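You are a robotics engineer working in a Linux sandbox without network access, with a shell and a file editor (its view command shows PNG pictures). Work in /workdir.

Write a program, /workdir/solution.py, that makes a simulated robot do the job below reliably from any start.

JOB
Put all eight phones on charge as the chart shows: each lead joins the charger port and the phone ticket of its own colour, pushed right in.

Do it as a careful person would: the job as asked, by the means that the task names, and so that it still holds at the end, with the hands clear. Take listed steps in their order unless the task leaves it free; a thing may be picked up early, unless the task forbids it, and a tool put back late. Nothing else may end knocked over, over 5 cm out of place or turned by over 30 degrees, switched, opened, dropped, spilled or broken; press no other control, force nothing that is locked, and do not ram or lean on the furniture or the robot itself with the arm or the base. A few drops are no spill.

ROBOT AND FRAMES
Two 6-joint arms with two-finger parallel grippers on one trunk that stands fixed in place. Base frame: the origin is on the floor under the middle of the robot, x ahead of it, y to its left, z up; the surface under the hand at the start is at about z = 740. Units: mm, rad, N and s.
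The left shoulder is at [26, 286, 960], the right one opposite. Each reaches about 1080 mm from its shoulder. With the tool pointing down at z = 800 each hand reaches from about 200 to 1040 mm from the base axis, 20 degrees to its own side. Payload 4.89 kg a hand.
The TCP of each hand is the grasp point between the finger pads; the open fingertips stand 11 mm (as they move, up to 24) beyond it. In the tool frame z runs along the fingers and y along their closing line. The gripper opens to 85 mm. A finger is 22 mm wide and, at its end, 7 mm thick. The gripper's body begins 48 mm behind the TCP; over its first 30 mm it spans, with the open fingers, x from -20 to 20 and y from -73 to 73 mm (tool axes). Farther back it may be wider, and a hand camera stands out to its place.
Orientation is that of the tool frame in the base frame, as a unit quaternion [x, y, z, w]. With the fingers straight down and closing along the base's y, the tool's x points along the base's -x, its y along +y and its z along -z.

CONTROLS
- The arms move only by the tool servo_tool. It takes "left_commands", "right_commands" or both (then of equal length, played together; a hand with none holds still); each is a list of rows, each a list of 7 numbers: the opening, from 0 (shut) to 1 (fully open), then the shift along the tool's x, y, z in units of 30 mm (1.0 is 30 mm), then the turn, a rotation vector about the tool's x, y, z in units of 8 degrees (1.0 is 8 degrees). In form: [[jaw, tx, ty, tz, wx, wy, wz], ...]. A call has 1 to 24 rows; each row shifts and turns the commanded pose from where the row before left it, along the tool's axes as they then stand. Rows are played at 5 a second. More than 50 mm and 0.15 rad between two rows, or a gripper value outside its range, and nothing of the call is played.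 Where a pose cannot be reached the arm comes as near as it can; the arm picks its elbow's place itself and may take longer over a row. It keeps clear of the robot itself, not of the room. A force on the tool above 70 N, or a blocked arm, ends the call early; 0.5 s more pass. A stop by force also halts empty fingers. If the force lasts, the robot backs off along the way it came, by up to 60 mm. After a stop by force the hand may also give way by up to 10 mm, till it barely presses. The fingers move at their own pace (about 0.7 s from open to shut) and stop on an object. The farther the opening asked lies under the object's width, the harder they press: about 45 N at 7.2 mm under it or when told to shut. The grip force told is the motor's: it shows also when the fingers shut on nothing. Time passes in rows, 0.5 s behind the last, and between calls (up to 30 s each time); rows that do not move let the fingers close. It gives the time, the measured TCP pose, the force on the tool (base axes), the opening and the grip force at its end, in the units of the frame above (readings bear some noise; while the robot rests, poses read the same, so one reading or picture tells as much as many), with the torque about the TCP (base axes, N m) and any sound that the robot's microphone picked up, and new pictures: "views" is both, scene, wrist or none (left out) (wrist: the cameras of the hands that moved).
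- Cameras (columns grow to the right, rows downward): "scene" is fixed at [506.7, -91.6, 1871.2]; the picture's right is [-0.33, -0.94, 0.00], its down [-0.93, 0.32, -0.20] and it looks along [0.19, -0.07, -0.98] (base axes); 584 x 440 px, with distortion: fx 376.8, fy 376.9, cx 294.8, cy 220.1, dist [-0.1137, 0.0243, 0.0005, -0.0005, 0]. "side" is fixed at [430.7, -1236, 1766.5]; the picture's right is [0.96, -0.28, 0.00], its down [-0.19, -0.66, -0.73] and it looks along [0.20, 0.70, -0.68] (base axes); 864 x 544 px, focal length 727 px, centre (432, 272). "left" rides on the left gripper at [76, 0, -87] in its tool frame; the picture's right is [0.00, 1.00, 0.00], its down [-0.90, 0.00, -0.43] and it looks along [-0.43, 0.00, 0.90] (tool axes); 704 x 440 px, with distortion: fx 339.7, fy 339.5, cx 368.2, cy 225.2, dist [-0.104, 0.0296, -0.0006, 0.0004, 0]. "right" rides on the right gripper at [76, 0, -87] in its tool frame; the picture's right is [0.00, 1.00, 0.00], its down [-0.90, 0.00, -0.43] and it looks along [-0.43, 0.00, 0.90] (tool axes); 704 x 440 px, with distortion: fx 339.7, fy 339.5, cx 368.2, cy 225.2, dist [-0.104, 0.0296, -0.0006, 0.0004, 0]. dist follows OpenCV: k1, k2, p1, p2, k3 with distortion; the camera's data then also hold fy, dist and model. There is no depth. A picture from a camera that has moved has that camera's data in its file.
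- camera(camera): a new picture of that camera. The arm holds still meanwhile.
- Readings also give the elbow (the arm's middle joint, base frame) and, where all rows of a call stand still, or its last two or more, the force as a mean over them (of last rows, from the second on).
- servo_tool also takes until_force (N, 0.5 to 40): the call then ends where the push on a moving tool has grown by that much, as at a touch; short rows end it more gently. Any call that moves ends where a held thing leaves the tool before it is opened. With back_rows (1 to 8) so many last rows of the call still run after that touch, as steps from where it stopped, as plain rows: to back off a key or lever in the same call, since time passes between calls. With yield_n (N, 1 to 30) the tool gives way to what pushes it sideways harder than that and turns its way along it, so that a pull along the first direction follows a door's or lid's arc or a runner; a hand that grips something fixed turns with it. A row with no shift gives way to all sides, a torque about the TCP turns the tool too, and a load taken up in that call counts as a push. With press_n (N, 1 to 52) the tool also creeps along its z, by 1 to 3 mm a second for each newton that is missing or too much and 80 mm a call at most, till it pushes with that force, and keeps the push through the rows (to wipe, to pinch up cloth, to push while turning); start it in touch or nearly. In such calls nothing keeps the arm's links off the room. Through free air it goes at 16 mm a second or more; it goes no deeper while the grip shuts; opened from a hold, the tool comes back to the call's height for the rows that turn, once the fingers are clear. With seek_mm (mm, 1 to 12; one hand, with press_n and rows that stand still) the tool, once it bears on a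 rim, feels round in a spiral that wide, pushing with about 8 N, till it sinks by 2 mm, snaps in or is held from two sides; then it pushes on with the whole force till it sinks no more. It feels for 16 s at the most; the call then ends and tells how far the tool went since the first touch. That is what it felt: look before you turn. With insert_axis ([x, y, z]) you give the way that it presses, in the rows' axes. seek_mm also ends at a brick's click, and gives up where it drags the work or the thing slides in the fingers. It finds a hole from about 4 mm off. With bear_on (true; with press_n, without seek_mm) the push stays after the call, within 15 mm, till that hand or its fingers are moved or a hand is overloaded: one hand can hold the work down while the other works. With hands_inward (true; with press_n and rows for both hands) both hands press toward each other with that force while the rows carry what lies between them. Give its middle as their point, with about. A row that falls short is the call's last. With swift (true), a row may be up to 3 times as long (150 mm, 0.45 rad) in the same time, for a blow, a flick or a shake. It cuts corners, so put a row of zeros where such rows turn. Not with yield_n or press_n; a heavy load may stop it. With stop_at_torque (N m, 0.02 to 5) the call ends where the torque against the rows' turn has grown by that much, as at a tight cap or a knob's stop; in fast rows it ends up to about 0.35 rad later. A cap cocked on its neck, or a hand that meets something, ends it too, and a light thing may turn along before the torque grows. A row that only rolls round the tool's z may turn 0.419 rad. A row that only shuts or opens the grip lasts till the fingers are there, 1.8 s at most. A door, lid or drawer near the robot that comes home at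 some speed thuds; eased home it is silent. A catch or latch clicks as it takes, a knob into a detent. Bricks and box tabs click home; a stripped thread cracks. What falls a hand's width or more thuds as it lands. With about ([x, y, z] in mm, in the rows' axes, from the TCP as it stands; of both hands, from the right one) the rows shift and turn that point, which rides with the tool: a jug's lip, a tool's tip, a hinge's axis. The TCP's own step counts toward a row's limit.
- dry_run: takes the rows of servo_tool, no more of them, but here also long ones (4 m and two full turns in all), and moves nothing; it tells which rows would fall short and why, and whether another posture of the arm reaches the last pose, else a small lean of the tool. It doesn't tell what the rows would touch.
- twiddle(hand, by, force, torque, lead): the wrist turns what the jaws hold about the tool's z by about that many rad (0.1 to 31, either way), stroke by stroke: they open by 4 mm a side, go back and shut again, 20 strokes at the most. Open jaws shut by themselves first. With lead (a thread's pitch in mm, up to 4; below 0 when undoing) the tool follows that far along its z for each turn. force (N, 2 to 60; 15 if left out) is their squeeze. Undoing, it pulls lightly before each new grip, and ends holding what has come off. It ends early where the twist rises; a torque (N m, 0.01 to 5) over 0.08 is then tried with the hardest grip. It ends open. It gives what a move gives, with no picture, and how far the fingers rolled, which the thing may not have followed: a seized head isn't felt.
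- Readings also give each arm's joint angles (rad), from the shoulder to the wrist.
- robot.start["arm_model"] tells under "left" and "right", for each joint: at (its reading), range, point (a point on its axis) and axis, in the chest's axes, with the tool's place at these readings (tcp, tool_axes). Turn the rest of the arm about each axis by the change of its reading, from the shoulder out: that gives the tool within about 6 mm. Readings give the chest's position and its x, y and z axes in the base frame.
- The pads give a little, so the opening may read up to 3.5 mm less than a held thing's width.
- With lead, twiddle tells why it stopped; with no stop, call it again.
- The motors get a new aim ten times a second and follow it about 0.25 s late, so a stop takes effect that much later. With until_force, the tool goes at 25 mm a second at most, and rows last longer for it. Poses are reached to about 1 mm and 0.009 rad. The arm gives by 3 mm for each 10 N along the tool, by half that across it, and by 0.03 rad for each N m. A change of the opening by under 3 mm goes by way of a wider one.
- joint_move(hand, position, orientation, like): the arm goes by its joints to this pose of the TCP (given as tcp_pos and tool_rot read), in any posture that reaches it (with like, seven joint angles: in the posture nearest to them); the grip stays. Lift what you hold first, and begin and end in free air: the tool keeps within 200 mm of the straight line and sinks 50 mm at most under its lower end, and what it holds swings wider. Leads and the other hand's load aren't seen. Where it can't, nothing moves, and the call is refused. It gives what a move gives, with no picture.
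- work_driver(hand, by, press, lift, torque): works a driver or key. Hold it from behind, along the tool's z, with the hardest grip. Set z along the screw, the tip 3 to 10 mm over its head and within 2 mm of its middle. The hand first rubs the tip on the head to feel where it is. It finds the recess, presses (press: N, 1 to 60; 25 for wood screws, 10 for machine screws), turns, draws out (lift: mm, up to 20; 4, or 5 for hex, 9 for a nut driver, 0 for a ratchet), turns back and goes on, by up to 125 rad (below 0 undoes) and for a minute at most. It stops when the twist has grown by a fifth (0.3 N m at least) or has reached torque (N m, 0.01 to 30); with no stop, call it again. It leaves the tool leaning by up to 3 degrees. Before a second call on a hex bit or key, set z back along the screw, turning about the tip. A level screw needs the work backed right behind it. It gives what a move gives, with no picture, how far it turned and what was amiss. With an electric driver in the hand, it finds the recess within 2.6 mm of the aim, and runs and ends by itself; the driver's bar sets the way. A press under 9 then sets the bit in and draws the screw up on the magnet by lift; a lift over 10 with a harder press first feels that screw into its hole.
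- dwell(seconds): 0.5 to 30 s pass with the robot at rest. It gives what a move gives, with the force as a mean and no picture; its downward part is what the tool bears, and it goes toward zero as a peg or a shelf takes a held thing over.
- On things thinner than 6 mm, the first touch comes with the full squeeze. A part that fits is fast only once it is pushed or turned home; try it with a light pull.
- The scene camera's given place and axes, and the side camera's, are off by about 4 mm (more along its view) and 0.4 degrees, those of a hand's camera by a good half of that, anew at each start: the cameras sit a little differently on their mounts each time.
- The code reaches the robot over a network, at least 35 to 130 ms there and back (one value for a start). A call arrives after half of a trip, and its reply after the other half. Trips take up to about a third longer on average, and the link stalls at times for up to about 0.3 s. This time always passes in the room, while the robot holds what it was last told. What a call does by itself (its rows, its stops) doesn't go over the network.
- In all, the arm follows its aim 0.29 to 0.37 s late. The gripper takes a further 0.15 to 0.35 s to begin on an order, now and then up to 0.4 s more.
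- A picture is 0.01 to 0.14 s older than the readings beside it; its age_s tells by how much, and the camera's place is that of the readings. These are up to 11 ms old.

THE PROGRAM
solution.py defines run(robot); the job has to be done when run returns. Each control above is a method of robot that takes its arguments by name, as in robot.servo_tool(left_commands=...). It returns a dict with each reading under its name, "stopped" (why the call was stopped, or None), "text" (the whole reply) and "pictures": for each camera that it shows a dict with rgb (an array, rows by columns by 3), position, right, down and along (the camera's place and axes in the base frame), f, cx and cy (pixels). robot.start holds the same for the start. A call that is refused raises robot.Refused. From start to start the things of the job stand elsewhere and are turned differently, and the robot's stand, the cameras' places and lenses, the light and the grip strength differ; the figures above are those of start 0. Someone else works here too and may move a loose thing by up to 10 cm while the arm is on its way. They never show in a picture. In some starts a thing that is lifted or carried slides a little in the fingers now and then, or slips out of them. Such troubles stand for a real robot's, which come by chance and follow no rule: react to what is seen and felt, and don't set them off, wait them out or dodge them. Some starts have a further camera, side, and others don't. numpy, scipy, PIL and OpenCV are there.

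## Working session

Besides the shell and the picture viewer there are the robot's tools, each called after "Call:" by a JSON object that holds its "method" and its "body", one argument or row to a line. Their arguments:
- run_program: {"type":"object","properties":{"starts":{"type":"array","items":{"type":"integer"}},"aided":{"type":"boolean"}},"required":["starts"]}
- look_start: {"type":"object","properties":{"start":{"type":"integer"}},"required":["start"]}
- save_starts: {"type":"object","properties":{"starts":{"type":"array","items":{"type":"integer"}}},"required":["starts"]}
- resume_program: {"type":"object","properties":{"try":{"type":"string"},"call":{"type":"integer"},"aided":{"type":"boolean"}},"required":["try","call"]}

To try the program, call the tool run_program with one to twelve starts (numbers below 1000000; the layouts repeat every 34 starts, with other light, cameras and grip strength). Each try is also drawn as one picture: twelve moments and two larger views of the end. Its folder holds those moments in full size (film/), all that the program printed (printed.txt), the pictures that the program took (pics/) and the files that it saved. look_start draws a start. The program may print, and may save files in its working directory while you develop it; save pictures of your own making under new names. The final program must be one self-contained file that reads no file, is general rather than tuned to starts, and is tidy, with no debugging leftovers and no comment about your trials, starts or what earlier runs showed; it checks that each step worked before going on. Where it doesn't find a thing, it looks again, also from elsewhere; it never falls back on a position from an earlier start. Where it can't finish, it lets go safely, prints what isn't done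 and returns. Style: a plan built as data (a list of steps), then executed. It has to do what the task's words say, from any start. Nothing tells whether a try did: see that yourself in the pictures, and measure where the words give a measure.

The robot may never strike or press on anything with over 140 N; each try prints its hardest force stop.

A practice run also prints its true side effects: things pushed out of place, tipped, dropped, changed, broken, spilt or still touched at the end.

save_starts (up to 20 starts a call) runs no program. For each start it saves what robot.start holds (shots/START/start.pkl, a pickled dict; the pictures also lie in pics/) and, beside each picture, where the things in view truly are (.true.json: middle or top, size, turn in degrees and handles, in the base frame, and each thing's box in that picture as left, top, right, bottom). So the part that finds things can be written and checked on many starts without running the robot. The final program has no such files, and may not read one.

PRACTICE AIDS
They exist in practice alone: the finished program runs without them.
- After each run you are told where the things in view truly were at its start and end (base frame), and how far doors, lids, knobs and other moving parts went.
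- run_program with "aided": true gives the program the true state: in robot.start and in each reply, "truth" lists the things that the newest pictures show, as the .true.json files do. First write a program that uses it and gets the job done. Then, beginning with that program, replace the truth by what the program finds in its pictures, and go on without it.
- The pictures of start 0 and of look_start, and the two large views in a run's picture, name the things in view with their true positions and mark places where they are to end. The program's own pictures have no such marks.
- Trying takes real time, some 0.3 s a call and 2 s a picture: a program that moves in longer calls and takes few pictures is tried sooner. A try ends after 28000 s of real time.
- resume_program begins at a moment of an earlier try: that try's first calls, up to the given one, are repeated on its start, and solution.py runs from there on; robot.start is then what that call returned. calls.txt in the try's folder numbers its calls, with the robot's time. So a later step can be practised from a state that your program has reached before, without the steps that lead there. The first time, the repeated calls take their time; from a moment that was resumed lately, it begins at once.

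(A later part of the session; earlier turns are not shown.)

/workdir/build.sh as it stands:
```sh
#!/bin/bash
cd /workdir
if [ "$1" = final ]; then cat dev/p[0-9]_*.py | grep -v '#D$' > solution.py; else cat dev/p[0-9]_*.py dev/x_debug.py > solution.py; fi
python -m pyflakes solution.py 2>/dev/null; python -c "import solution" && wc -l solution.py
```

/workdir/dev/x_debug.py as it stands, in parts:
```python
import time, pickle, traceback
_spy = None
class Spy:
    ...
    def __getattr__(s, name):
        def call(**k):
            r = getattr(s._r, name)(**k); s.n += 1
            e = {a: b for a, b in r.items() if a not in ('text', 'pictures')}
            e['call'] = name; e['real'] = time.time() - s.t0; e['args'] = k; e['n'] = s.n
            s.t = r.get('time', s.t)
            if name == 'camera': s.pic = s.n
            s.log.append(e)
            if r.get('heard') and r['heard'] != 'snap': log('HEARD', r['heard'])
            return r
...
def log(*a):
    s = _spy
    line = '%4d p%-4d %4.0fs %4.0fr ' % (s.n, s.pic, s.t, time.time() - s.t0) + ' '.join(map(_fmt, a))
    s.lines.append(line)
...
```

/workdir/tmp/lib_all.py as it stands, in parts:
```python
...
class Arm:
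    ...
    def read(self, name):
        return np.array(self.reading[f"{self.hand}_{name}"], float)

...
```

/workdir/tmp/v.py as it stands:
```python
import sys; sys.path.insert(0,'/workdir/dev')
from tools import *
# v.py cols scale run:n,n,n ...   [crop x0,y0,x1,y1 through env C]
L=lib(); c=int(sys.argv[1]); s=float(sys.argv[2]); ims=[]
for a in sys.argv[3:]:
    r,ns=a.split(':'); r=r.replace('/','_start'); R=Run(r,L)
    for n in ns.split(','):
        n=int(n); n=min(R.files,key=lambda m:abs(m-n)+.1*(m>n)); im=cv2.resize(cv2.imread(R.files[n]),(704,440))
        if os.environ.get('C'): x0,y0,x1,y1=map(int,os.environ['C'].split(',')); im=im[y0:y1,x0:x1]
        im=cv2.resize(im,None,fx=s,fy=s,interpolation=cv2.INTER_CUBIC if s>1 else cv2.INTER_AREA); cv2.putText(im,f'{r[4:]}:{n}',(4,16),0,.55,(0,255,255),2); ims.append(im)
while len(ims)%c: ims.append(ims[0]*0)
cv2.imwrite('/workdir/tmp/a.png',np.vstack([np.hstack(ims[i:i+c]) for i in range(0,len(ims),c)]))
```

```bash
cd /workdir && sed -i 's/^            r = getattr(s._r, name)(\*\*k); s.n += 1$/            if s.n >= LIMIT: raise KeyError("limit")\n&/; s/^_spy = None$/_spy = None; LIMIT = 99999/' dev/x_debug.py && ./build.sh && sed -i 's/LIMIT = 99999/LIMIT = 190/' solution.py && grep -n LIMIT solution.py
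```

```text
1844 solution.py
1808:_spy = None; LIMIT = 190
1816:            if s.n >= LIMIT: raise KeyError("limit")
```

Call:
{"method": "run_program", "body": {
  "starts": [165]
}}

```text
start 165: the program ran to its end; ended at 343 s after 190 calls; force stops 0; side effects: cb yellow lead a is still touched; picture: runs/025_start165/film.png
truly, at the start (base frame, mm): orange lead middle [667.0, -161.0, 742.0]; orange usb plug middle [695.0, -65.0, 744.0], turned -26.0 degrees; orange phone plug middle [728.0, -79.0, 743.0], turned -27.0 degrees; red lead middle [746.0, 142.0, 742.0]; red usb plug middle [705.0, 235.0, 744.0], turned 13.0 degrees; red phone plug middle [739.0, 246.0, 744.0], turned 13.0 degrees; yellow lead middle [794.0, -296.0, 742.0]; yellow usb plug middle [808.0, -396.0, 744.0], turned -162.0 degrees; yellow phone plug middle [843.0, -385.0, 743.0], turned -162.0 degrees; blue lead middle [649.0, 91.0, 742.0]; blue usb plug middle [636.0, 190.0, 744.0], turned -16.0 degrees; blue phone plug middle [671.0, 180.0, 743.0], turned -16.0 degrees; green lead middle [797.0, -474.0, 742.0]; green usb plug middle [789.0, -574.0, 744.0], turned -177.0 degrees; green phone plug middle [825.0, -574.0, 744.0], turned -177.0 degrees; pink lead middle [590.0, -154.0, 744.0]
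truly, at the end (base frame, mm): orange lead middle [788.0, 75.0, 780.0]; orange usb plug middle [817.0, -19.0, 770.0], turned -83.0 degrees; orange phone plug middle [899.0, 138.0, 810.0], turned -90.0 degrees; red lead middle [802.0, 7.0, 768.0]; red usb plug middle [819.0, 27.0, 770.0], turned -90.0 degrees; red phone plug middle [901.0, 64.0, 813.0], turned -90.0 degrees; yellow lead middle [614.0, -58.0, 1012.0]; yellow usb plug middle [694.0, -61.0, 1140.0], turned -90.0 degrees; yellow phone plug middle [601.0, -20.0, 845.0], turned 60.0 degrees; blue lead middle [754.0, -646.0, 743.0]; blue usb plug middle [713.0, -526.0, 745.0], turned -3.0 degrees; blue phone plug middle [876.0, -648.0, 743.0], turned -92.0 degrees; green lead middle [797.0, -474.0, 742.0]; green usb plug middle [789.0, -574.0, 744.0], turned -177.0 degrees; green phone plug middle [825.0, -574.0, 744.0], turned -177.0 degrees; pink lead middle [706.0, -702.0, 743.0]
^^^^^^^^^^^^^^^^^
  File "solution.py", line 928, in move
    return self.play(rows + [np.zeros(6)] * rest, **options)
           ~~~~~~~~~^^^^^^^^^^^^^^^^^^^^^^^^^^^^^^^^^^^^^^^^
  File "solution.py", line 913, in play
    self.reading = self.note(self.robot.servo_tool(**{f"{self.hand}_commands": rows[first:first + 24]}, **options))
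                             ~~~~~~~~~~~~~~~~~~~~~^^^^^^^^^^^^^^^^^^^^^^^^^^^^^^^^^^^^^^^^^^^^^^^^^^^^^^^^^^^^^^^^
  File "solution.py", line 1816, in call
    if s.n >= LIMIT: raise KeyError("limit")
                     ^^^^^^^^^^^^^^^^^^^^^^^
KeyError: 'limit'

troubles 0 real 606 cpu 63
```

```bash
cd /workdir && A=1 X=1 R=125,190 W=150 python tmp/tr.py 025/165 | grep -v -E "inspect|order|survey|ready" | head -30; python - <<'EOF'
import re
L=open('/workdir/runs/025_start165/log.txt').read().split('\n')
print([l[:60] for l in L if 'enter' in l or 'push' in l])
EOF
python tmp/v.py 3 0.8 025/165:143,147,150,156,166,172
```

```text
##### runs/025_start165
p131 == plug_in orange charger
p139 sight left [-127 70 4 64 0 1] 0.96 -> [-127 71 4 64 0 0] 0.97
p139 grip left [-134 55 24 64 0 0] 26.00 0.00
p139 down [0 1 0 0 0 0] [-1 0 0] False
p139 width 16.00 
p139 taken 16.00 [0 0 0] [-134 57 24 64 0 0]
p145 landing [-220 9] 0.64 side -1.00 aside -9.00
p148 hold [0 0 0] [0 0 0] 0.66
p154 enter [3 0 0 0] [0 0 0] True
      push 0.15S
p154 == plug_in orange phone
p164 sight left [-217 5 3 -105 0 0] 0.93 -> [-217 4 3 -104 0 0] 0.98
p164 grip left [-213 21 24 -104 0 0] 22.00 0.00
p164 down [2 0 0 0 0 0] [0 1 2] False
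p164 width 12.00 
p164 taken 12.00 [0 0 2] [-210 22 24 -104 0 0]
p170 hold [0 0 0] [0 -5 0] 0.75
p176 enter [4 0 0 0] [-1 0 0] True
      push -0.57S
p176 == plug_in yellow charger
p185 sight right [-14 -271 4 -70 0 0] 0.95 -> [-14 -272 4 -71 0 0] 0.97
p185 grip right [-20 -253 24 -71 0 0] 24.50 4.09
p185 down [0 -1 0 0 0 0] [0 0 0] False
p185 width 16.00 
p185 taken 16.00 [-1 0 0] [-19 -255 24 -71 0 0]
p185 LOWERING [-141 68 420 0 0 0]
p185 Traceback (most recent call last):
  File "solution.py", line 1777, in execute
  File "solution.py", line 1677, in plug_in
[' 111 p110   220s  392r enter [3.7 0.0 -0.3 -0.1] [-7.7 -0.9 ', " 112 p110   222s  397r push -0.52 [-25.4 3.4 3.7] ['snap'] F", ' 132 p131   252s  457r enter [6.3 0.6 0.4 -0.0] [-2.2 -1.7 0', " 133 p131   255s  465r push -0.88 [-20.2 0.8 4.6] ['snap'] F", ' 155 p154   286s  528r enter [3.9 -0.5 -0.0 -0.1] [-0.3 0.4 ', " 156 p154   289s  532r push 0.15 [-1.5 1.1 -0.7] ['snap'] Tr", ' 177 p176   319s  578r enter [4.3 -0.1 -0.2 -0.0] [-1.0 0.1 ', " 178 p176   321s  581r push -0.57 [-18.8 2.1 2.8] ['snap'] F", '    self.push_in(self.fly_to_port(load) if load.colour in se']
```

View /workdir/tmp/a.png

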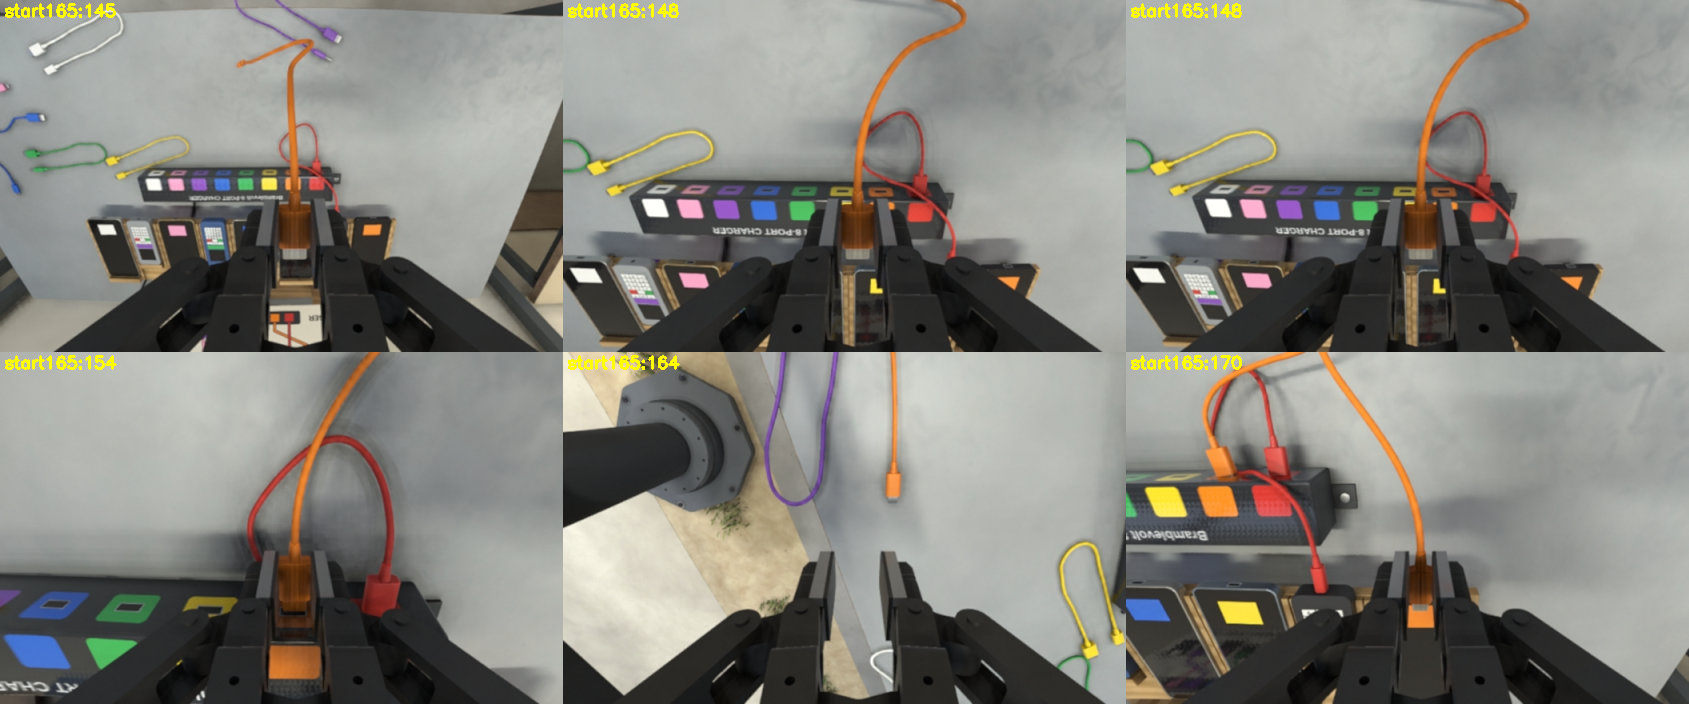

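```bash
cd /workdir && grep -E " place | site |survey " runs/025_start165/log.txt | cut -c1-420; ./build.sh; grep -n "LIMIT =" solution.py; cp dev/p*.py old/dev_v7/
```

```text
  18 p18     26s   41r site [825.3 -130.1 769.8] 0.02 0.92 left:-0.255,2.368,-0.926,-0.509,0.528,-0.183 right:0.243,-1.131,2.157,-0.188,0.039,-0.313
  31 p31     47s   85r survey red:-120.739,371.116,103.334,0.952,-1.000 orange:-126.874,70.783,64.072,0.961,-1.000 yellow:-14.429,-271.424,-70.939,0.944,1.000 green:-34.868,-450.200,-86.346,0.958,1.000 blue:-186.727,325.982,74.002,0.936,-1.000 purple:-237.423,185.652,62.458,0.969,-1.000 pink:-199.868,-134.700,-64.290,0.892,1.000 white:-228.826,-354.067,-70.640,0.843,1.000
  40 p36     77s  121r place [-115.0 -390.0 105.0] 11.09
  61 p61    115s  200r survey red:-120.472,370.929,103.045,0.952,-1.000 orange:-127.231,71.296,64.031,0.962,-1.000 yellow:-14.407,-271.238,-70.937,0.939,1.000 green:-35.027,-449.982,-87.265,0.959,1.000 purple:-238.119,185.741,62.523,0.970,-1.000 pink:-200.445,-134.323,-65.104,0.865,1.000 white:-229.281,-353.655,-70.711,0.868,1.000 blue:-111.558,-389.441,87.265,0.965,-1.000
  70 p66    142s  235r place [25.0 -590.0 0.0] 20.27
  91 p91    177s  311r survey red:-121.162,370.883,103.461,0.931,-1.000 orange:-127.173,70.864,64.209,0.957,-1.000 yellow:-14.276,-271.679,-70.865,0.945,1.000 green:-35.008,-450.303,-87.246,0.960,1.000 purple:-237.446,185.918,62.529,0.969,-1.000 white:-229.163,-354.134,-70.757,0.855,1.000 blue:-111.498,-389.710,87.291,0.958,-1.000 pink:27.884,-590.367,4.106,0.922,1.000
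1844 solution.py
1808:_spy = None; LIMIT = 99999
```

Call:
{"method": "run_program", "body": {
  "starts": [165,183,198,173,186,180,175,181,182,184,171,193]
}}

```text
start 165: the program ran to its end; ended at 808 s after 475 calls; force stops 0; side effects: none; picture: runs/026_start165/film.png
truly, at the start (base frame, mm): orange lead middle [667.0, -161.0, 742.0]; orange usb plug middle [695.0, -65.0, 744.0], turned -26.0 degrees; orange phone plug middle [728.0, -79.0, 743.0], turned -27.0 degrees; red lead middle [746.0, 142.0, 742.0]; red usb plug middle [705.0, 235.0, 744.0], turned 13.0 degrees; red phone plug middle [739.0, 246.0, 744.0], turned 13.0 degrees; yellow lead middle [794.0, -296.0, 742.0]; yellow usb plug middle [808.0, -396.0, 744.0], turned -162.0 degrees; yellow phone plug middle [843.0, -385.0, 743.0], turned -162.0 degrees; blue lead middle [649.0, 91.0, 742.0]; blue usb plug middle [636.0, 190.0, 744.0], turned -16.0 degrees; blue phone plug middle [671.0, 180.0, 743.0], turned -16.0 degrees; green lead middle [797.0, -474.0, 742.0]; green usb plug middle [789.0, -574.0, 744.0], turned -177.0 degrees; green phone plug middle [825.0, -574.0, 744.0], turned -177.0 degrees; pink lead middle [590.0, -154.0, 744.0]
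truly, at the end (base frame, mm): orange lead middle [788.0, 79.0, 780.0]; orange usb plug middle [819.0, -17.0, 770.0], turned -90.0 degrees; orange phone plug middle [899.0, 139.0, 810.0], turned -90.0 degrees; red lead middle [798.0, 10.0, 768.0]; red usb plug middle [819.0, 27.0, 770.0], turned -90.0 degrees; red phone plug middle [901.0, 64.0, 813.0], turned -90.0 degrees; yellow lead middle [779.0, -2.0, 771.0]; yellow usb plug middle [819.0, -62.0, 770.0], turned -90.0 degrees; yellow phone plug middle [899.0, -11.0, 810.0], turned -90.0 degrees; blue lead middle [779.0, -115.0, 796.0]; blue usb plug middle [818.0, -152.0, 770.0], turned -90.0 degrees; blue phone plug middle [899.0, -99.0, 810.0], turned -90.0 degrees; green lead middle [795.0, -176.0, 773.0]; green usb plug middle [819.0, -107.0, 770.0], turned -90.0 degrees; green phone plug middle [901.0, -174.0, 813.0], turned -90.0 degrees; pink lead middle [794.0, -199.0, 782.0]
All eight phones are on charge.
troubles 0 real 1466 cpu 107

start 183: the program ran to its end; ended at 873 s after 495 calls; force stops 0; side effects: none; picture: runs/026_start183/film.png
truly, at the start (base frame, mm): orange lead middle [657.0, -180.0, 744.0]; orange usb plug middle [638.0, -81.0, 744.0], turned -2.0 degrees; orange phone plug middle [674.0, -81.0, 743.0], turned 3.0 degrees; red lead middle [755.0, -31.0, 742.0]; red usb plug middle [791.0, 64.0, 744.0], turned -32.0 degrees; red phone plug middle [823.0, 47.0, 744.0], turned -32.0 degrees; yellow lead middle [688.0, -349.0, 742.0]; yellow usb plug middle [718.0, -445.0, 744.0], turned -152.0 degrees; yellow phone plug middle [750.0, -428.0, 743.0], turned -152.0 degrees; blue lead middle [728.0, 127.0, 742.0]; blue usb plug middle [689.0,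 221.0, 744.0], turned 12.0 degrees; blue phone plug middle [724.0, 228.0, 743.0], turned 12.0 degrees; green lead middle [765.0, -563.0, 742.0]; green usb plug middle [775.0, -664.0, 744.0], turned -164.0 degrees; green phone plug middle [811.0, -656.0, 744.0], turned -164.0 degrees; pink lead middle [648.0, -224.0, 744.0]
truly, at the end (base frame, mm): orange lead middle [737.0, -21.0, 779.0]; orange usb plug middle [768.0, -118.0, 770.0], turned -90.0 degrees; orange phone plug middle [849.0, 39.0, 810.0], turned -90.0 degrees; red lead middle [751.0, -86.0, 771.0]; red usb plug middle [769.0, -72.0, 770.0], turned -90.0 degrees; red phone plug middle [851.0, -36.0, 814.0], turned -90.0 degrees; yellow lead middle [730.0, -103.0, 770.0]; yellow usb plug middle [768.0, -162.0, 770.0], turned -90.0 degrees; yellow phone plug middle [849.0, -111.0, 810.0], turned -90.0 degrees; blue lead middle [743.0, -188.0, 774.0]; blue usb plug middle [768.0, -253.0, 770.0], turned -90.0 degrees; blue phone plug middle [849.0, -199.0, 810.0], turned -90.0 degrees; green lead middle [743.0, -276.0, 774.0]; green usb plug middle [769.0, -208.0, 770.0], turned -90.0 degrees; green phone plug middle [851.0, -274.0, 813.0], turned -90.0 degrees; pink lead middle [746.0, -304.0, 769.0]
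All eight phones are on charge.
troubles 0 real 1557 cpu 131

start 198: the program ran to its end; ended at 772 s after 433 calls; force stops 0; side effects: none; picture: runs/026_start198/film.png
truly, at the start (base frame, mm): orange lead middle [797.0, -144.0, 742.0]; orange usb plug middle [723.0, -75.0, 744.0], turned 37.0 degrees; orange phone plug middle [752.0, -54.0, 743.0], turned 37.0 degrees; red lead middle [915.0, -7.0, 743.0]; red usb plug middle [890.0, 90.0, 744.0], turned 7.0 degrees; red phone plug middle [925.0, 97.0, 744.0], turned 7.0 degrees; yellow lead middle [807.0, -279.0, 742.0]; yellow usb plug middle [742.0, -356.0, 744.0], turned 150.0 degrees; yellow phone plug middle [774.0, -374.0, 743.0], turned 150.0 degrees; blue lead middle [638.0, -55.0, 742.0]; blue usb plug middle [649.0, 46.0, 744.0], turned -16.0 degrees; blue phone plug middle [683.0, 35.0, 743.0], turned -16.0 degrees; green lead middle [864.0, -559.0, 742.0]; green usb plug middle [807.0, -642.0, 744.0], turned 156.0 degrees; green phone plug middle [839.0, -659.0, 744.0], turned 156.0 degrees; pink lead middle [662.0, -294.0, 742.0]
truly, at the end (base frame, mm): orange lead middle [837.0, -70.0, 779.0]; orange usb plug middle [868.0, -167.0, 771.0], turned -90.0 degrees; orange phone plug middle [949.0, -10.0, 811.0], turned -90.0 degrees; red lead middle [847.0, -60.0, 774.0]; red usb plug middle [868.0, -122.0, 770.0], turned -90.0 degrees; red phone plug middle [951.0, -86.0, 814.0], turned 167.0 degrees; yellow lead middle [829.0, -154.0, 768.0]; yellow usb plug middle [869.0, -212.0, 770.0], turned -90.0 degrees; yellow phone plug middle [949.0, -161.0, 810.0], turned -90.0 degrees; blue lead middle [841.0, -237.0, 781.0]; blue usb plug middle [869.0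, -302.0, 770.0], turned -90.0 degrees; blue phone plug middle [949.0, -249.0, 810.0], turned -90.0 degrees; green lead middle [848.0, -326.0, 772.0]; green usb plug middle [869.0, -258.0, 770.0], turned -90.0 degrees; green phone plug middle [951.0, -324.0, 813.0], turned -90.0 degrees; pink lead middle [843.0, -350.0, 780.0]
All eight phones are on charge.
troubles 0 real 1432 cpu 102

start 173: the program ran to its end; ended at 807 s after 475 calls; force stops 0; side effects: none; picture: runs/026_start173/film.png
truly, at the start (base frame, mm): orange lead middle [758.0, -71.0, 756.0]; orange usb plug middle [723.0, 7.0, 744.0], turned 39.0 degrees; orange phone plug middle [751.0, 29.0, 743.0], turned 39.0 degrees; red lead middle [685.0, 215.0, 742.0]; red usb plug middle [728.0, 306.0, 744.0], turned -36.0 degrees; red phone plug middle [759.0, 287.0, 744.0], turned -36.0 degrees; yellow lead middle [746.0, -323.0, 742.0]; yellow usb plug middle [701.0, -405.0, 744.0], turned 146.0 degrees; yellow phone plug middle [731.0, -425.0, 743.0], turned 146.0 degrees; blue lead middle [550.0, 149.0, 742.0]; blue usb plug middle [520.0, 245.0, 744.0], turned 7.0 degrees; blue phone plug middle [555.0, 249.0, 743.0], turned 7.0 degrees; green lead middle [768.0, -469.0, 743.0]; green usb plug middle [794.0, -529.0, 744.0], turned 171.0 degrees; green phone plug middle [830.0, -537.0, 744.0], turned 171.0 degrees; pink lead middle [628.0, -177.0, 742.0]
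truly, at the end (base frame, mm): orange lead middle [731.0, 34.0, 777.0]; orange usb plug middle [769.0, -68.0, 770.0], turned -90.0 degrees; orange phone plug middle [849.0, 88.0, 810.0], turned -90.0 degrees; red lead middle [745.0, -39.0, 767.0]; red usb plug middle [769.0, -23.0, 770.0], turned -90.0 degrees; red phone plug middle [851.0, 13.0, 813.0], turned -90.0 degrees; yellow lead middle [723.0, -69.0, 770.0]; yellow usb plug middle [769.0, -112.0, 770.0], turned -90.0 degrees; yellow phone plug middle [849.0, -61.0, 811.0], turned -90.0 degrees; blue lead middle [743.0, -139.0, 774.0]; blue usb plug middle [768.0, -202.0, 770.0], turned -90.0 degrees; blue phone plug middle [849.0, -149.0, 810.0], turned -90.0 degrees; green lead middle [738.0, -217.0, 771.0]; green usb plug middle [768.0, -158.0, 770.0], turned -90.0 degrees; green phone plug middle [851.0, -224.0, 814.0], turned -90.0 degrees; pink lead middle [747.0, -265.0, 768.0]
All eight phones are on charge.
troubles 0 real 1467 cpu 105

start 186: the program ran to its end; ended at 1974 s after 1102 calls; force stops 0; side effects: none; picture: runs/026_start186/film.png
truly, at the start (base frame, mm): orange lead middle [792.0, -54.0, 742.0]; orange usb plug middle [770.0, 45.0, 744.0], turned 2.0 degrees; orange phone plug middle [806.0, 46.0, 743.0], turned 2.0 degrees; red lead middle [717.0, 74.0, 742.0]; red usb plug middle [717.0, 177.0, 744.0], turned -28.0 degrees; red phone plug middle [750.0, 162.0, 744.0], turned -28.0 degrees; yellow lead middle [775.0, -286.0, 742.0]; yellow usb plug middle [732.0, -377.0, 744.0], turned 165.0 degrees; yellow phone plug middle [766.0, -386.0, 743.0], turned 165.0 degrees; blue lead middle [654.0, 113.0, 742.0]; blue usb plug middle [582.0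, 184.0, 744.0], turned 35.0 degrees; blue phone plug middle [612.0, 205.0, 743.0], turned 35.0 degrees; green lead middle [682.0, -536.0, 742.0]; green usb plug middle [705.0, -637.0, 744.0], turned -142.0 degrees; green phone plug middle [735.0, -617.0, 744.0], turned -142.0 degrees; pink lead middle [642.0, -266.0, 742.0]
truly, at the end (base frame, mm): orange lead middle [789.0, 29.0, 776.0]; orange usb plug middle [819.0, -68.0, 770.0], turned -90.0 degrees; orange phone plug middle [899.0, 89.0, 810.0], turned -90.0 degrees; red lead middle [816.0, -63.0, 783.0]; red usb plug middle [818.0, -22.0, 770.0], turned -90.0 degrees; red phone plug middle [901.0, 13.0, 813.0], turned -89.0 degrees; yellow lead middle [778.0, -57.0, 770.0]; yellow usb plug middle [818.0, -112.0, 770.0], turned -90.0 degrees; yellow phone plug middle [899.0, -61.0, 811.0], turned -90.0 degrees; blue lead middle [792.0, -137.0, 775.0]; blue usb plug middle [818.0, -203.0, 770.0], turned -90.0 degrees; blue phone plug middle [899.0, -149.0, 810.0], turned -90.0 degrees; green lead middle [804.0, -152.0, 771.0]; green usb plug middle [818.0, -158.0, 770.0], turned -89.0 degrees; green phone plug middle [901.0, -224.0, 813.0], turned -90.0 degrees; pink lead middle [803.0, -252.0, 769.0]
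plug_in white phone: the plug wasn't found
plug_in white phone: the fingers shut to 7.3 mm
plug_in white phone: the plug wasn't found
plug_in white phone: the plug wasn't found
plug_in white phone: the plug wasn't found
plug_in white phone: the plug wasn't found
plug_in white phone: the plug wasn't found
plug_in white phone: the plug wasn't found
plug_in yellow charger: the plug didn't go in
plug_in yellow charger: the plug didn't go in
Not plugged in: white at the phone
troubles 10 real 3404 cpu 317

start 180: the program ran to its end; ended at 982 s after 565 calls; force stops 0; side effects: none; picture: runs/026_start180/film.png
truly, at the start (base frame, mm): orange lead middle [657.0, -141.0, 742.0]; orange usb plug middle [676.0, -49.0, 744.0], turned -32.0 degrees; orange phone plug middle [723.0, -55.0, 743.0], turned -31.0 degrees; red lead middle [654.0, 214.0, 742.0]; red usb plug middle [663.0, 313.0, 744.0], turned -17.0 degrees; red phone plug middle [699.0, 310.0, 744.0], turned -18.0 degrees; yellow lead middle [652.0, -192.0, 745.0]; yellow usb plug middle [637.0, -284.0, 744.0], turned -169.0 degrees; yellow phone plug middle [680.0, -296.0, 743.0], turned -171.0 degrees; blue lead middle [630.0, 105.0, 743.0]; blue usb plug middle [574.0, 191.0, 744.0], turned 23.0 degrees; blue phone plug middle [608.0, 202.0, 744.0], turned 24.0 degrees; green lead middle [735.0, -510.0, 742.0]; green usb plug middle [679.0, -594.0, 744.0], turned 157.0 degrees; green phone plug middle [712.0, -611.0, 744.0], turned 157.0 degrees; pink lead middle [523.0, -131.0, 743.0]
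truly, at the end (base frame, mm): orange lead middle [739.0, 80.0, 778.0]; orange usb plug middle [768.0, -17.0, 771.0], turned -90.0 degrees; orange phone plug middle [849.0, 139.0, 811.0], turned -90.0 degrees; red lead middle [746.0, 88.0, 784.0]; red usb plug middle [769.0, 27.0, 770.0], turned -90.0 degrees; red phone plug middle [851.0, 64.0, 814.0], turned -90.0 degrees; yellow lead middle [728.0, -6.0, 769.0]; yellow usb plug middle [769.0, -63.0, 770.0], turned -90.0 degrees; yellow phone plug middle [849.0, -11.0, 810.0], turned -90.0 degrees; blue lead middle [742.0, -88.0, 779.0]; blue usb plug middle [768.0, -153.0, 770.0], turned -90.0 degrees; blue phone plug middle [849.0, -99.0, 810.0], turned -90.0 degrees; green lead middle [738.0, -177.0, 786.0]; green usb plug middle [768.0, -108.0, 769.0], turned -89.0 degrees; green phone plug middle [851.0, -174.0, 814.0], turned -90.0 degrees; pink lead middle [745.0, -213.0, 766.0]
plug_in green charger: the plug didn't go in
All eight phones are on charge.
troubles 1 real 1683 cpu 131

start 175: the program ran to its end; ended at 1057 s after 559 calls; force stops 0; side effects: none; picture: runs/026_start175/film.png
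truly, at the start (base frame, mm): orange lead middle [803.0, -110.0, 742.0]; orange usb plug middle [736.0, -34.0, 744.0], turned 31.0 degrees; orange phone plug middle [767.0, -16.0, 743.0], turned 31.0 degrees; red lead middle [795.0, 54.0, 742.0]; red usb plug middle [822.0, 149.0, 744.0], turned -24.0 degrees; red phone plug middle [856.0, 137.0, 744.0], turned -24.0 degrees; yellow lead middle [666.0, -239.0, 742.0]; yellow usb plug middle [625.0, -332.0, 744.0], turned 167.0 degrees; yellow phone plug middle [660.0, -340.0, 743.0], turned 167.0 degrees; blue lead middle [788.0, 172.0, 742.0]; blue usb plug middle [772.0, 268.0, 744.0], turned 7.0 degrees; blue phone plug middle [808.0, 273.0, 743.0], turned 7.0 degrees; green lead middle [972.0, -634.0, 742.0]; green usb plug middle [900.0, -705.0, 744.0], turned 145.0 degrees; green phone plug middle [928.0, -728.0, 744.0], turned 145.0 degrees; pink lead middle [707.0, -364.0, 742.0]
truly, at the end (base frame, mm): orange lead middle [836.0, -21.0, 781.0]; orange usb plug middle [869.0, -117.0, 770.0], turned -90.0 degrees; orange phone plug middle [948.0, 38.0, 811.0], turned -89.0 degrees; red lead middle [835.0, -81.0, 771.0]; red usb plug middle [869.0, -73.0, 770.0], turned -90.0 degrees; red phone plug middle [951.0, -36.0, 814.0], turned -90.0 degrees; yellow lead middle [828.0, -105.0, 771.0]; yellow usb plug middle [868.0, -163.0, 770.0], turned -90.0 degrees; yellow phone plug middle [949.0, -111.0, 811.0], turned -90.0 degrees; blue lead middle [841.0, -190.0, 773.0]; blue usb plug middle [868.0, -252.0, 770.0], turned -90.0 degrees; blue phone plug middle [949.0, -199.0, 810.0], turned -90.0 degrees; green lead middle [839.0, -276.0, 782.0]; green usb plug middle [868.0, -208.0, 770.0], turned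 -90.0 degrees; green phone plug middle [951.0, -274.0, 813.0], turned -90.0 degrees; pink lead middle [861.0, -395.0, 781.0]
plug_in pink phone: other leads crowd the plug
All eight phones are on charge.
troubles 1 real 1750 cpu 168

start 181: the program ran to its end; ended at 1266 s after 693 calls; force stops 0; side effects: none; picture: runs/026_start181/film.png
truly, at the start (base frame, mm): orange lead middle [653.0, -113.0, 742.0]; orange usb plug middle [646.0, -12.0, 744.0], turned -6.0 degrees; orange phone plug middle [681.0, -16.0, 743.0], turned -6.0 degrees; red lead middle [755.0, 212.0, 742.0]; red usb plug middle [683.0, 284.0, 744.0], turned 35.0 degrees; red phone plug middle [711.0, 306.0, 744.0], turned 35.0 degrees; yellow lead middle [575.0, -154.0, 742.0]; yellow usb plug middle [548.0, -252.0, 744.0], turned 175.0 degrees; yellow phone plug middle [584.0, -255.0, 743.0], turned 175.0 degrees; blue lead middle [466.0, 118.0, 742.0]; blue usb plug middle [504.0, 211.0, 744.0], turned -32.0 degrees; blue phone plug middle [535.0, 192.0, 743.0], turned -32.0 degrees; green lead middle [716.0, -463.0, 742.0]; green usb plug middle [744.0, -561.0, 744.0], turned -154.0 degrees; green phone plug middle [777.0, -547.0, 744.0], turned -154.0 degrees; pink lead middle [503.0, -216.0, 743.0]
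truly, at the end (base frame, mm): orange lead middle [687.0, 79.0, 781.0]; orange usb plug middle [718.0, -17.0, 770.0], turned -90.0 degrees; orange phone plug middle [799.0, 138.0, 811.0], turned -90.0 degrees; red lead middle [691.0, 12.0, 771.0]; red usb plug middle [719.0, 27.0, 770.0], turned -90.0 degrees; red phone plug middle [801.0, 63.0, 813.0], turned -90.0 degrees; yellow lead middle [681.0, -3.0, 767.0]; yellow usb plug middle [719.0, -63.0, 770.0], turned -90.0 degrees; yellow phone plug middle [799.0, -11.0, 810.0], turned -90.0 degrees; blue lead middle [692.0, -87.0, 781.0]; blue usb plug middle [719.0, -153.0, 770.0], turned -90.0 degrees; blue phone plug middle [799.0, -99.0, 810.0], turned -90.0 degrees; green lead middle [705.0, -176.0, 767.0]; green usb plug middle [718.0, -108.0, 769.0], turned -89.0 degrees; green phone plug middle [801.0, -174.0, 813.0], turned -90.0 degrees; pink lead middle [688.0, -218.0, 767.0]
plug_in purple charger: something is in the fingers' way
plug_in purple charger: other leads crowd the plug
plug_in purple charger: the fingers shut to 17.2 mm
plug_in purple charger: the other hand missed the plug
plug_in purple charger: the other hand missed the plug
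plug_in purple charger: the other hand missed the plug
All eight phones are on charge.
troubles 6 real 2201 cpu 169

start 182: the program ran to its end; ended at 781 s after 461 calls; force stops 0; side effects: none; picture: runs/026_start182/film.png
truly, at the start (base frame, mm): orange lead middle [708.0, -125.0, 744.0]; orange usb plug middle [686.0, -17.0, 744.0], turned -2.0 degrees; orange phone plug middle [784.0, -47.0, 744.0], turned -33.0 degrees; red lead middle [811.0, 97.0, 742.0]; red usb plug middle [805.0, 195.0, 744.0], turned 1.0 degrees; red phone plug middle [841.0, 198.0, 744.0], turned 1.0 degrees; yellow lead middle [724.0, -142.0, 742.0]; yellow usb plug middle [731.0, -251.0, 744.0], turned -165.0 degrees; yellow phone plug middle [775.0, -222.0, 743.0], turned -170.0 degrees; blue lead middle [628.0, 215.0, 742.0]; blue usb plug middle [658.0, 312.0, 744.0], turned -28.0 degrees; blue phone plug middle [690.0, 295.0, 743.0], turned -28.0 degrees; green lead middle [702.0, -498.0, 742.0]; green usb plug middle [749.0, -587.0, 744.0], turned -142.0 degrees; green phone plug middle [779.0, -567.0, 744.0], turned -142.0 degrees; pink lead middle [579.0, -146.0, 743.0]
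truly, at the end (base frame, mm): orange lead middle [789.0, 79.0, 779.0]; orange usb plug middle [818.0, -17.0, 771.0], turned -90.0 degrees; orange phone plug middle [899.0, 138.0, 811.0], turned -90.0 degrees; red lead middle [797.0, 88.0, 777.0]; red usb plug middle [819.0, 27.0, 770.0], turned -90.0 degrees; red phone plug middle [901.0, 63.0, 814.0], turned -90.0 degrees; yellow lead middle [779.0, -5.0, 767.0]; yellow usb plug middle [819.0, -62.0, 770.0], turned -90.0 degrees; yellow phone plug middle [899.0, -11.0, 810.0], turned -90.0 degrees; blue lead middle [791.0, -87.0, 779.0]; blue usb plug middle [819.0, -153.0, 770.0], turned -90.0 degrees; blue phone plug middle [899.0, -98.0, 810.0], turned -90.0 degrees; green lead middle [802.0, -175.0, 772.0]; green usb plug middle [818.0, -107.0, 770.0], turned -90.0 degrees; green phone plug middle [901.0, -174.0, 814.0], turned -90.0 degrees; pink lead middle [784.0, -215.0, 767.0]
All eight phones are on charge.
troubles 0 real 1410 cpu 102

start 184: the program ran to its end; ended at 886 s after 488 calls; force stops 0; side effects: none; picture: runs/026_start184/film.png
truly, at the start (base frame, mm): orange lead middle [720.0, -209.0, 744.0]; orange usb plug middle [750.0, -112.0, 745.0], turned -28.0 degrees; orange phone plug middle [783.0, -131.0, 744.0], turned -28.0 degrees; red lead middle [863.0, 12.0, 742.0]; red usb plug middle [849.0, 108.0, 744.0], turned 9.0 degrees; red phone plug middle [885.0, 116.0, 744.0], turned 9.0 degrees; yellow lead middle [832.0, -312.0, 742.0]; yellow usb plug middle [795.0, -406.0, 744.0], turned 169.0 degrees; yellow phone plug middle [830.0, -412.0, 743.0], turned 169.0 degrees; blue lead middle [618.0, 152.0, 742.0]; blue usb plug middle [664.0, 242.0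, 744.0], turned -37.0 degrees; blue phone plug middle [693.0, 220.0, 743.0], turned -37.0 degrees; green lead middle [819.0, -565.0, 742.0]; green usb plug middle [789.0, -662.0, 744.0], turned 173.0 degrees; green phone plug middle [825.0, -669.0, 744.0], turned 173.0 degrees; pink lead middle [643.0, -253.0, 742.0]
truly, at the end (base frame, mm): orange lead middle [829.0, -20.0, 770.0]; orange usb plug middle [868.0, -118.0, 770.0], turned 90.0 degrees; orange phone plug middle [949.0, 39.0, 810.0], turned 90.0 degrees; red lead middle [847.0, -13.0, 774.0]; red usb plug middle [869.0, -73.0, 770.0], turned -90.0 degrees; red phone plug middle [951.0, -36.0, 813.0], turned -90.0 degrees; yellow lead middle [829.0, -105.0, 767.0]; yellow usb plug middle [868.0, -163.0, 770.0], turned -90.0 degrees; yellow phone plug middle [949.0, -111.0, 810.0], turned -90.0 degrees; blue lead middle [840.0, -188.0, 781.0]; blue usb plug middle [868.0, -252.0, 770.0], turned -90.0 degrees; blue phone plug middle [949.0, -199.0, 810.0], turned -90.0 degrees; green lead middle [843.0, -275.0, 774.0]; green usb plug middle [868.0, -207.0, 770.0], turned -90.0 degrees; green phone plug middle [951.0, -274.0, 814.0], turned -90.0 degrees; pink lead middle [845.0, -303.0, 769.0]
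plug_in orange charger: other leads crowd the plug
All eight phones are on charge.
troubles 1 real 1589 cpu 126

start 171: the program ran to its end; ended at 819 s after 450 calls; force stops 0; side effects: none; picture: runs/026_start171/film.png
truly, at the start (base frame, mm): orange lead middle [814.0, -11.0, 743.0]; orange usb plug middle [814.0, 62.0, 744.0], turned 33.0 degrees; orange phone plug middle [845.0, 82.0, 743.0], turned 33.0 degrees; red lead middle [757.0, 145.0, 742.0]; red usb plug middle [715.0, 237.0, 744.0], turned 14.0 degrees; red phone plug middle [750.0, 249.0, 744.0], turned 14.0 degrees; yellow lead middle [781.0, -318.0, 742.0]; yellow usb plug middle [728.0, -403.0, 744.0], turned 157.0 degrees; yellow phone plug middle [761.0, -417.0, 743.0], turned 157.0 degrees; blue lead middle [669.0, 128.0, 742.0]; blue usb plug middle [599.0, 201.0, 744.0], turned 34.0 degrees; blue phone plug middle [629.0, 221.0, 743.0], turned 34.0 degrees; green lead middle [865.0, -489.0, 742.0]; green usb plug middle [843.0, -589.0, 744.0], turned 178.0 degrees; green phone plug middle [879.0, -592.0, 744.0], turned 178.0 degrees; pink lead middle [670.0, -276.0, 742.0]
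truly, at the end (base frame, mm): orange lead middle [793.0, 36.0, 773.0]; orange usb plug middle [819.0, -68.0, 770.0], turned -90.0 degrees; orange phone plug middle [899.0, 89.0, 810.0], turned -90.0 degrees; red lead middle [791.0, -37.0, 769.0]; red usb plug middle [819.0, -23.0, 770.0], turned -90.0 degrees; red phone plug middle [901.0, 13.0, 813.0], turned -90.0 degrees; yellow lead middle [786.0, -52.0, 765.0]; yellow usb plug middle [818.0, -113.0, 770.0], turned -90.0 degrees; yellow phone plug middle [899.0, -61.0, 810.0], turned -90.0 degrees; blue lead middle [791.0, -138.0, 780.0]; blue usb plug middle [818.0, -202.0, 770.0], turned -90.0 degrees; blue phone plug middle [899.0, -149.0, 810.0], turned -90.0 degrees; green lead middle [793.0, -226.0, 775.0]; green usb plug middle [818.0, -157.0, 770.0], turned -90.0 degrees; green phone plug middle [901.0, -224.0, 814.0], turned -90.0 degrees; pink lead middle [796.0, -254.0, 770.0]
All eight phones are on charge.
troubles 0 real 1480 cpu 126

start 193: the program ran to its end; ended at 837 s after 458 calls; force stops 0; side effects: none; picture: runs/026_start193/film.png
truly, at the start (base frame, mm): orange lead middle [771.0, -158.0, 743.0]; orange usb plug middle [761.0, -56.0, 744.0], turned -5.0 degrees; orange phone plug middle [798.0, -62.0, 743.0], turned -5.0 degrees; red lead middle [822.0, 128.0, 742.0]; red usb plug middle [862.0, 221.0, 744.0], turned -34.0 degrees; red phone plug middle [893.0, 203.0, 744.0], turned -34.0 degrees; yellow lead middle [725.0, -246.0, 742.0]; yellow usb plug middle [764.0, -340.0, 744.0], turned -147.0 degrees; yellow phone plug middle [794.0, -320.0, 743.0], turned -147.0 degrees; blue lead middle [704.0, 95.0, 742.0]; blue usb plug middle [674.0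, 192.0, 744.0], turned 7.0 degrees; blue phone plug middle [710.0, 196.0, 743.0], turned 7.0 degrees; green lead middle [825.0, -540.0, 742.0]; green usb plug middle [771.0, -625.0, 744.0], turned 158.0 degrees; green phone plug middle [803.0, -641.0, 744.0], turned 158.0 degrees; pink lead middle [620.0, -291.0, 742.0]
truly, at the end (base frame, mm): orange lead middle [837.0, -21.0, 781.0]; orange usb plug middle [868.0, -117.0, 770.0], turned -90.0 degrees; orange phone plug middle [949.0, 38.0, 811.0], turned -90.0 degrees; red lead middle [845.0, -88.0, 770.0]; red usb plug middle [868.0, -73.0, 770.0], turned -90.0 degrees; red phone plug middle [951.0, -36.0, 814.0], turned -90.0 degrees; yellow lead middle [831.0, -103.0, 767.0]; yellow usb plug middle [868.0, -162.0, 770.0], turned -90.0 degrees; yellow phone plug middle [949.0, -111.0, 810.0], turned -90.0 degrees; blue lead middle [841.0, -187.0, 780.0]; blue usb plug middle [868.0, -253.0, 770.0], turned -90.0 degrees; blue phone plug middle [949.0, -199.0, 810.0], turned -90.0 degrees; green lead middle [853.0, -274.0, 772.0]; green usb plug middle [868.0, -207.0, 770.0], turned -90.0 degrees; green phone plug middle [951.0, -274.0, 814.0], turned -90.0 degrees; pink lead middle [836.0, -315.0, 768.0]
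All eight phones are on charge.
troubles 0 real 1585 cpu 124
```

```bash
cd /workdir && W=150 python tmp/tr.py 026/186 | head -120
```

```text
##### runs/026_start186
ok: p0:loca p0:meas p18:surv p31:set_-gre-cha p36:surv p61:set_-ora-cha p65:surv p90:set_-yel-cha p94:surv p119:pin-cha p138:pin-pho p160:whi-cha
p187 == plug_in white phone
p197 sight right [23 -230 3 -80 0 0] 0.57 -> None 0.00
p201 sight right [-3 -93 3 1 0 0] 0.49 -> None 0.00
p207 TROUBLE the plug wasn't found
ok: p207:surv
p220 == land_again white
p220 width 15.90 
p220 HEARD pop
p229 landing [-243 -157] 10.96 side 1.00 aside 0.00
p232 hold [2 0 0] [0 3 0] 0.50
      push -0.43S
p237 == plug_in white phone
p247 sight right [-10 -39 3 -34 0 0] 0.52 -> None 0.00
p251 sight right [0 -330 3 -82 0 0] 0.50 -> None 0.00
p259 sight right [-186 -207 10 -88 0 90] 0.60 -> [-186 -209 8 -87 5 79] 0.70
p259 grip right [-186 -189 26 -87 5 -2] 16.50 0.00
p259 width 6.70 
p259 taken 6.70 [0 0 0] [-185 -190 25 -87 5 -2]
p259 place [-140 -37 -87] 45.73
p276 sight right [-155 -39 3 71 0 0] 0.75 -> [-155 -40 7 71 6 36] 0.84
p276 grip right [-153 -61 29 71 6 18] 22.00 0.00
p276 width 11.00 
p281 unrolled [11] [0] [-161 -59 31 72 6 0]
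p281 pressed [11] [2] [0 0 5] [-160 -59 30 72 6 0]
p281 taken 7.30 [0 0 0] [-162 -58 27 72 6 0]
p281 TROUBLE the fingers shut to 7 mm
ok: p281:insp p301:surv
p314 == land_again white
p314 width 15.90 
p314 HEARD pop
p323 landing [-210 -279] 22.14 side 1.00 aside 0.00
p326 hold [2 0 0] [0 2 0] 0.57
      push -0.02S
p331 == plug_in white phone
p341 sight right [-14 -389 3 -23 0 0] 0.51 -> None 0.00
p345 sight right [37 -453 3 -82 0 0] 0.50 -> None 0.00
p351 sight right [219 -463 3 -83 0 0] 0.51 -> None 0.00
p355 TROUBLE the plug wasn't found
ok: p355:insp p369:surv
p382 == land_again white
p382 width 15.90 
p382 HEARD pop
p391 landing [-197 8] 34.48 side 1.00 aside 0.00
p394 hold [2 0 0] [0 2 0] 0.38
      push 0.89S
p398 == plug_in white phone
p408 sight right [-3 -102 3 -24 0 0] 0.54 -> None 0.00
p412 sight right [-9 -32 3 -101 0 0] 0.51 -> None 0.00
p418 TROUBLE the plug wasn't found
ok: p418:insp p432:surv
p445 == land_again white
p445 width 16.10 
p445 HEARD pop
p454 landing [-156 -343] 35.00 side 1.00 aside 0.00
p457 hold [0 0 0] [0 2 0] 0.49
      push -1.40S
p461 == plug_in white phone
p471 sight right [89 -518 3 -83 0 0] 0.50 -> None 0.00
p475 sight right [149 -407 3 164 0 0] 0.49 -> None 0.00
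p481 sight right [217 -525 3 -83 0 0] 0.51 -> None 0.00
p485 TROUBLE the plug wasn't found
ok: p485:insp p499:surv
p512 == land_again white
p512 width 16.20 
p512 HEARD pop
p521 landing [-234 -94] 60.29 side 1.00 aside 0.00
p524 hold [1 0 -1] [0 3 0] 0.52
      push 0.55S
p528 == plug_in white phone
p538 sight right [10 -268 3 -82 0 0] 0.50 -> None 0.00
p542 sight right [-2 -135 3 0 0 0] 0.49 -> None 0.00
p548 TROUBLE the plug wasn't found
ok: p548:insp p562:surv
p575 == land_again white
p575 width 16.10 
p575 HEARD pop
p584 landing [-239 -199] 66.36 side 1.00 aside 0.00
p587 hold [1 0 0] [0 1 0] 0.33
      push 0.80S
p591 == plug_in white phone
p601 sight right [6 -373 3 -83 0 0] 0.49 -> None 0.00
p607 sight right [220 -380 3 -82 0 0] 0.52 -> None 0.00
p611 sight right [-151 -243 3 -62 0 0] 0.47 -> [-147 -240 8 -53 6 92] 0.67
p611 grip right [-159 -225 25 -53 6 0] 16.50 0.00
p611 width 7.20 
p611 taken 7.20 [0 0 0] [-160 -225 27 -53 6 0]
p611 place [-180 -77 -53] 116.07
p628 sight right [-2 -19 3 -9 0 0] 0.57 -> None 0.00
p632 sight right [-2 -140 3 10 0 0] 0.47 -> None 0.00
p638 TROUBLE the plug wasn't found
ok: p638:insp p652:surv
p665 == land_again white
p665 width 16.00 
p665 HEARD pop
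p674 landing [-146 17] 89.91 side 1.00 aside 0.00
p677 hold [0 0 -1] [0 2 0] 0.54
      push -2.08S
p681 == plug_in white phone
p693 TROUBLE the plug wasn't found
ok: p693:insp p707:surv p720:pur-cha p739:pur-pho p759:gre-cha p782:gre-pho p803:blu-cha p826:blu-pho p846:red-cha p868:red-pho p890:ora-cha p913:ora-pho
p933 == plug_in yellow charger
p942 sight right [4 -489 4 55 0 0] 0.95 -> [3 -488 4 54 -8 -3] 0.79
p942 rival [6 -488 3 49 0 0] 0.38
p942 grip right [-6 -502 25 55 0 -1] 26.00 0.00
p942 width 15.80 
p942 taken 15.80 [0 0 0] [-6 -503 26 55 0 -1]
p948 landing [-220 170] 6.00 side 1.00 aside -17.00
p951 hold [2 0 -1] [0 0 0] 0.69
p961 place [25 -370 30] 7.62
p961 TROUBLE the plug didn't go in
ok: p961:surv
p1007 == plug_in yellow charger
p1012 sight right [26 -367 4 36 0 0] 0.90 -> [25 -367 4 37 0 0] 0.84
p1012 rival [27 -369 3 33 0 0] 0.40
p1012 grip right [11 -377 24 37 0 0] 26.00 0.00
p1012 width 16.10 
p1012 taken 16.10 [0 0 0] [11 -379 26 37 0 0]
p1018 landing [-156 253] 16.96 side 1.00 aside 9.00
```

```bash
cd /workdir && python tmp/v.py 3 0.85 026/186:193,243,337,404,467,534,597,624,687
```

```text
(no output)
```

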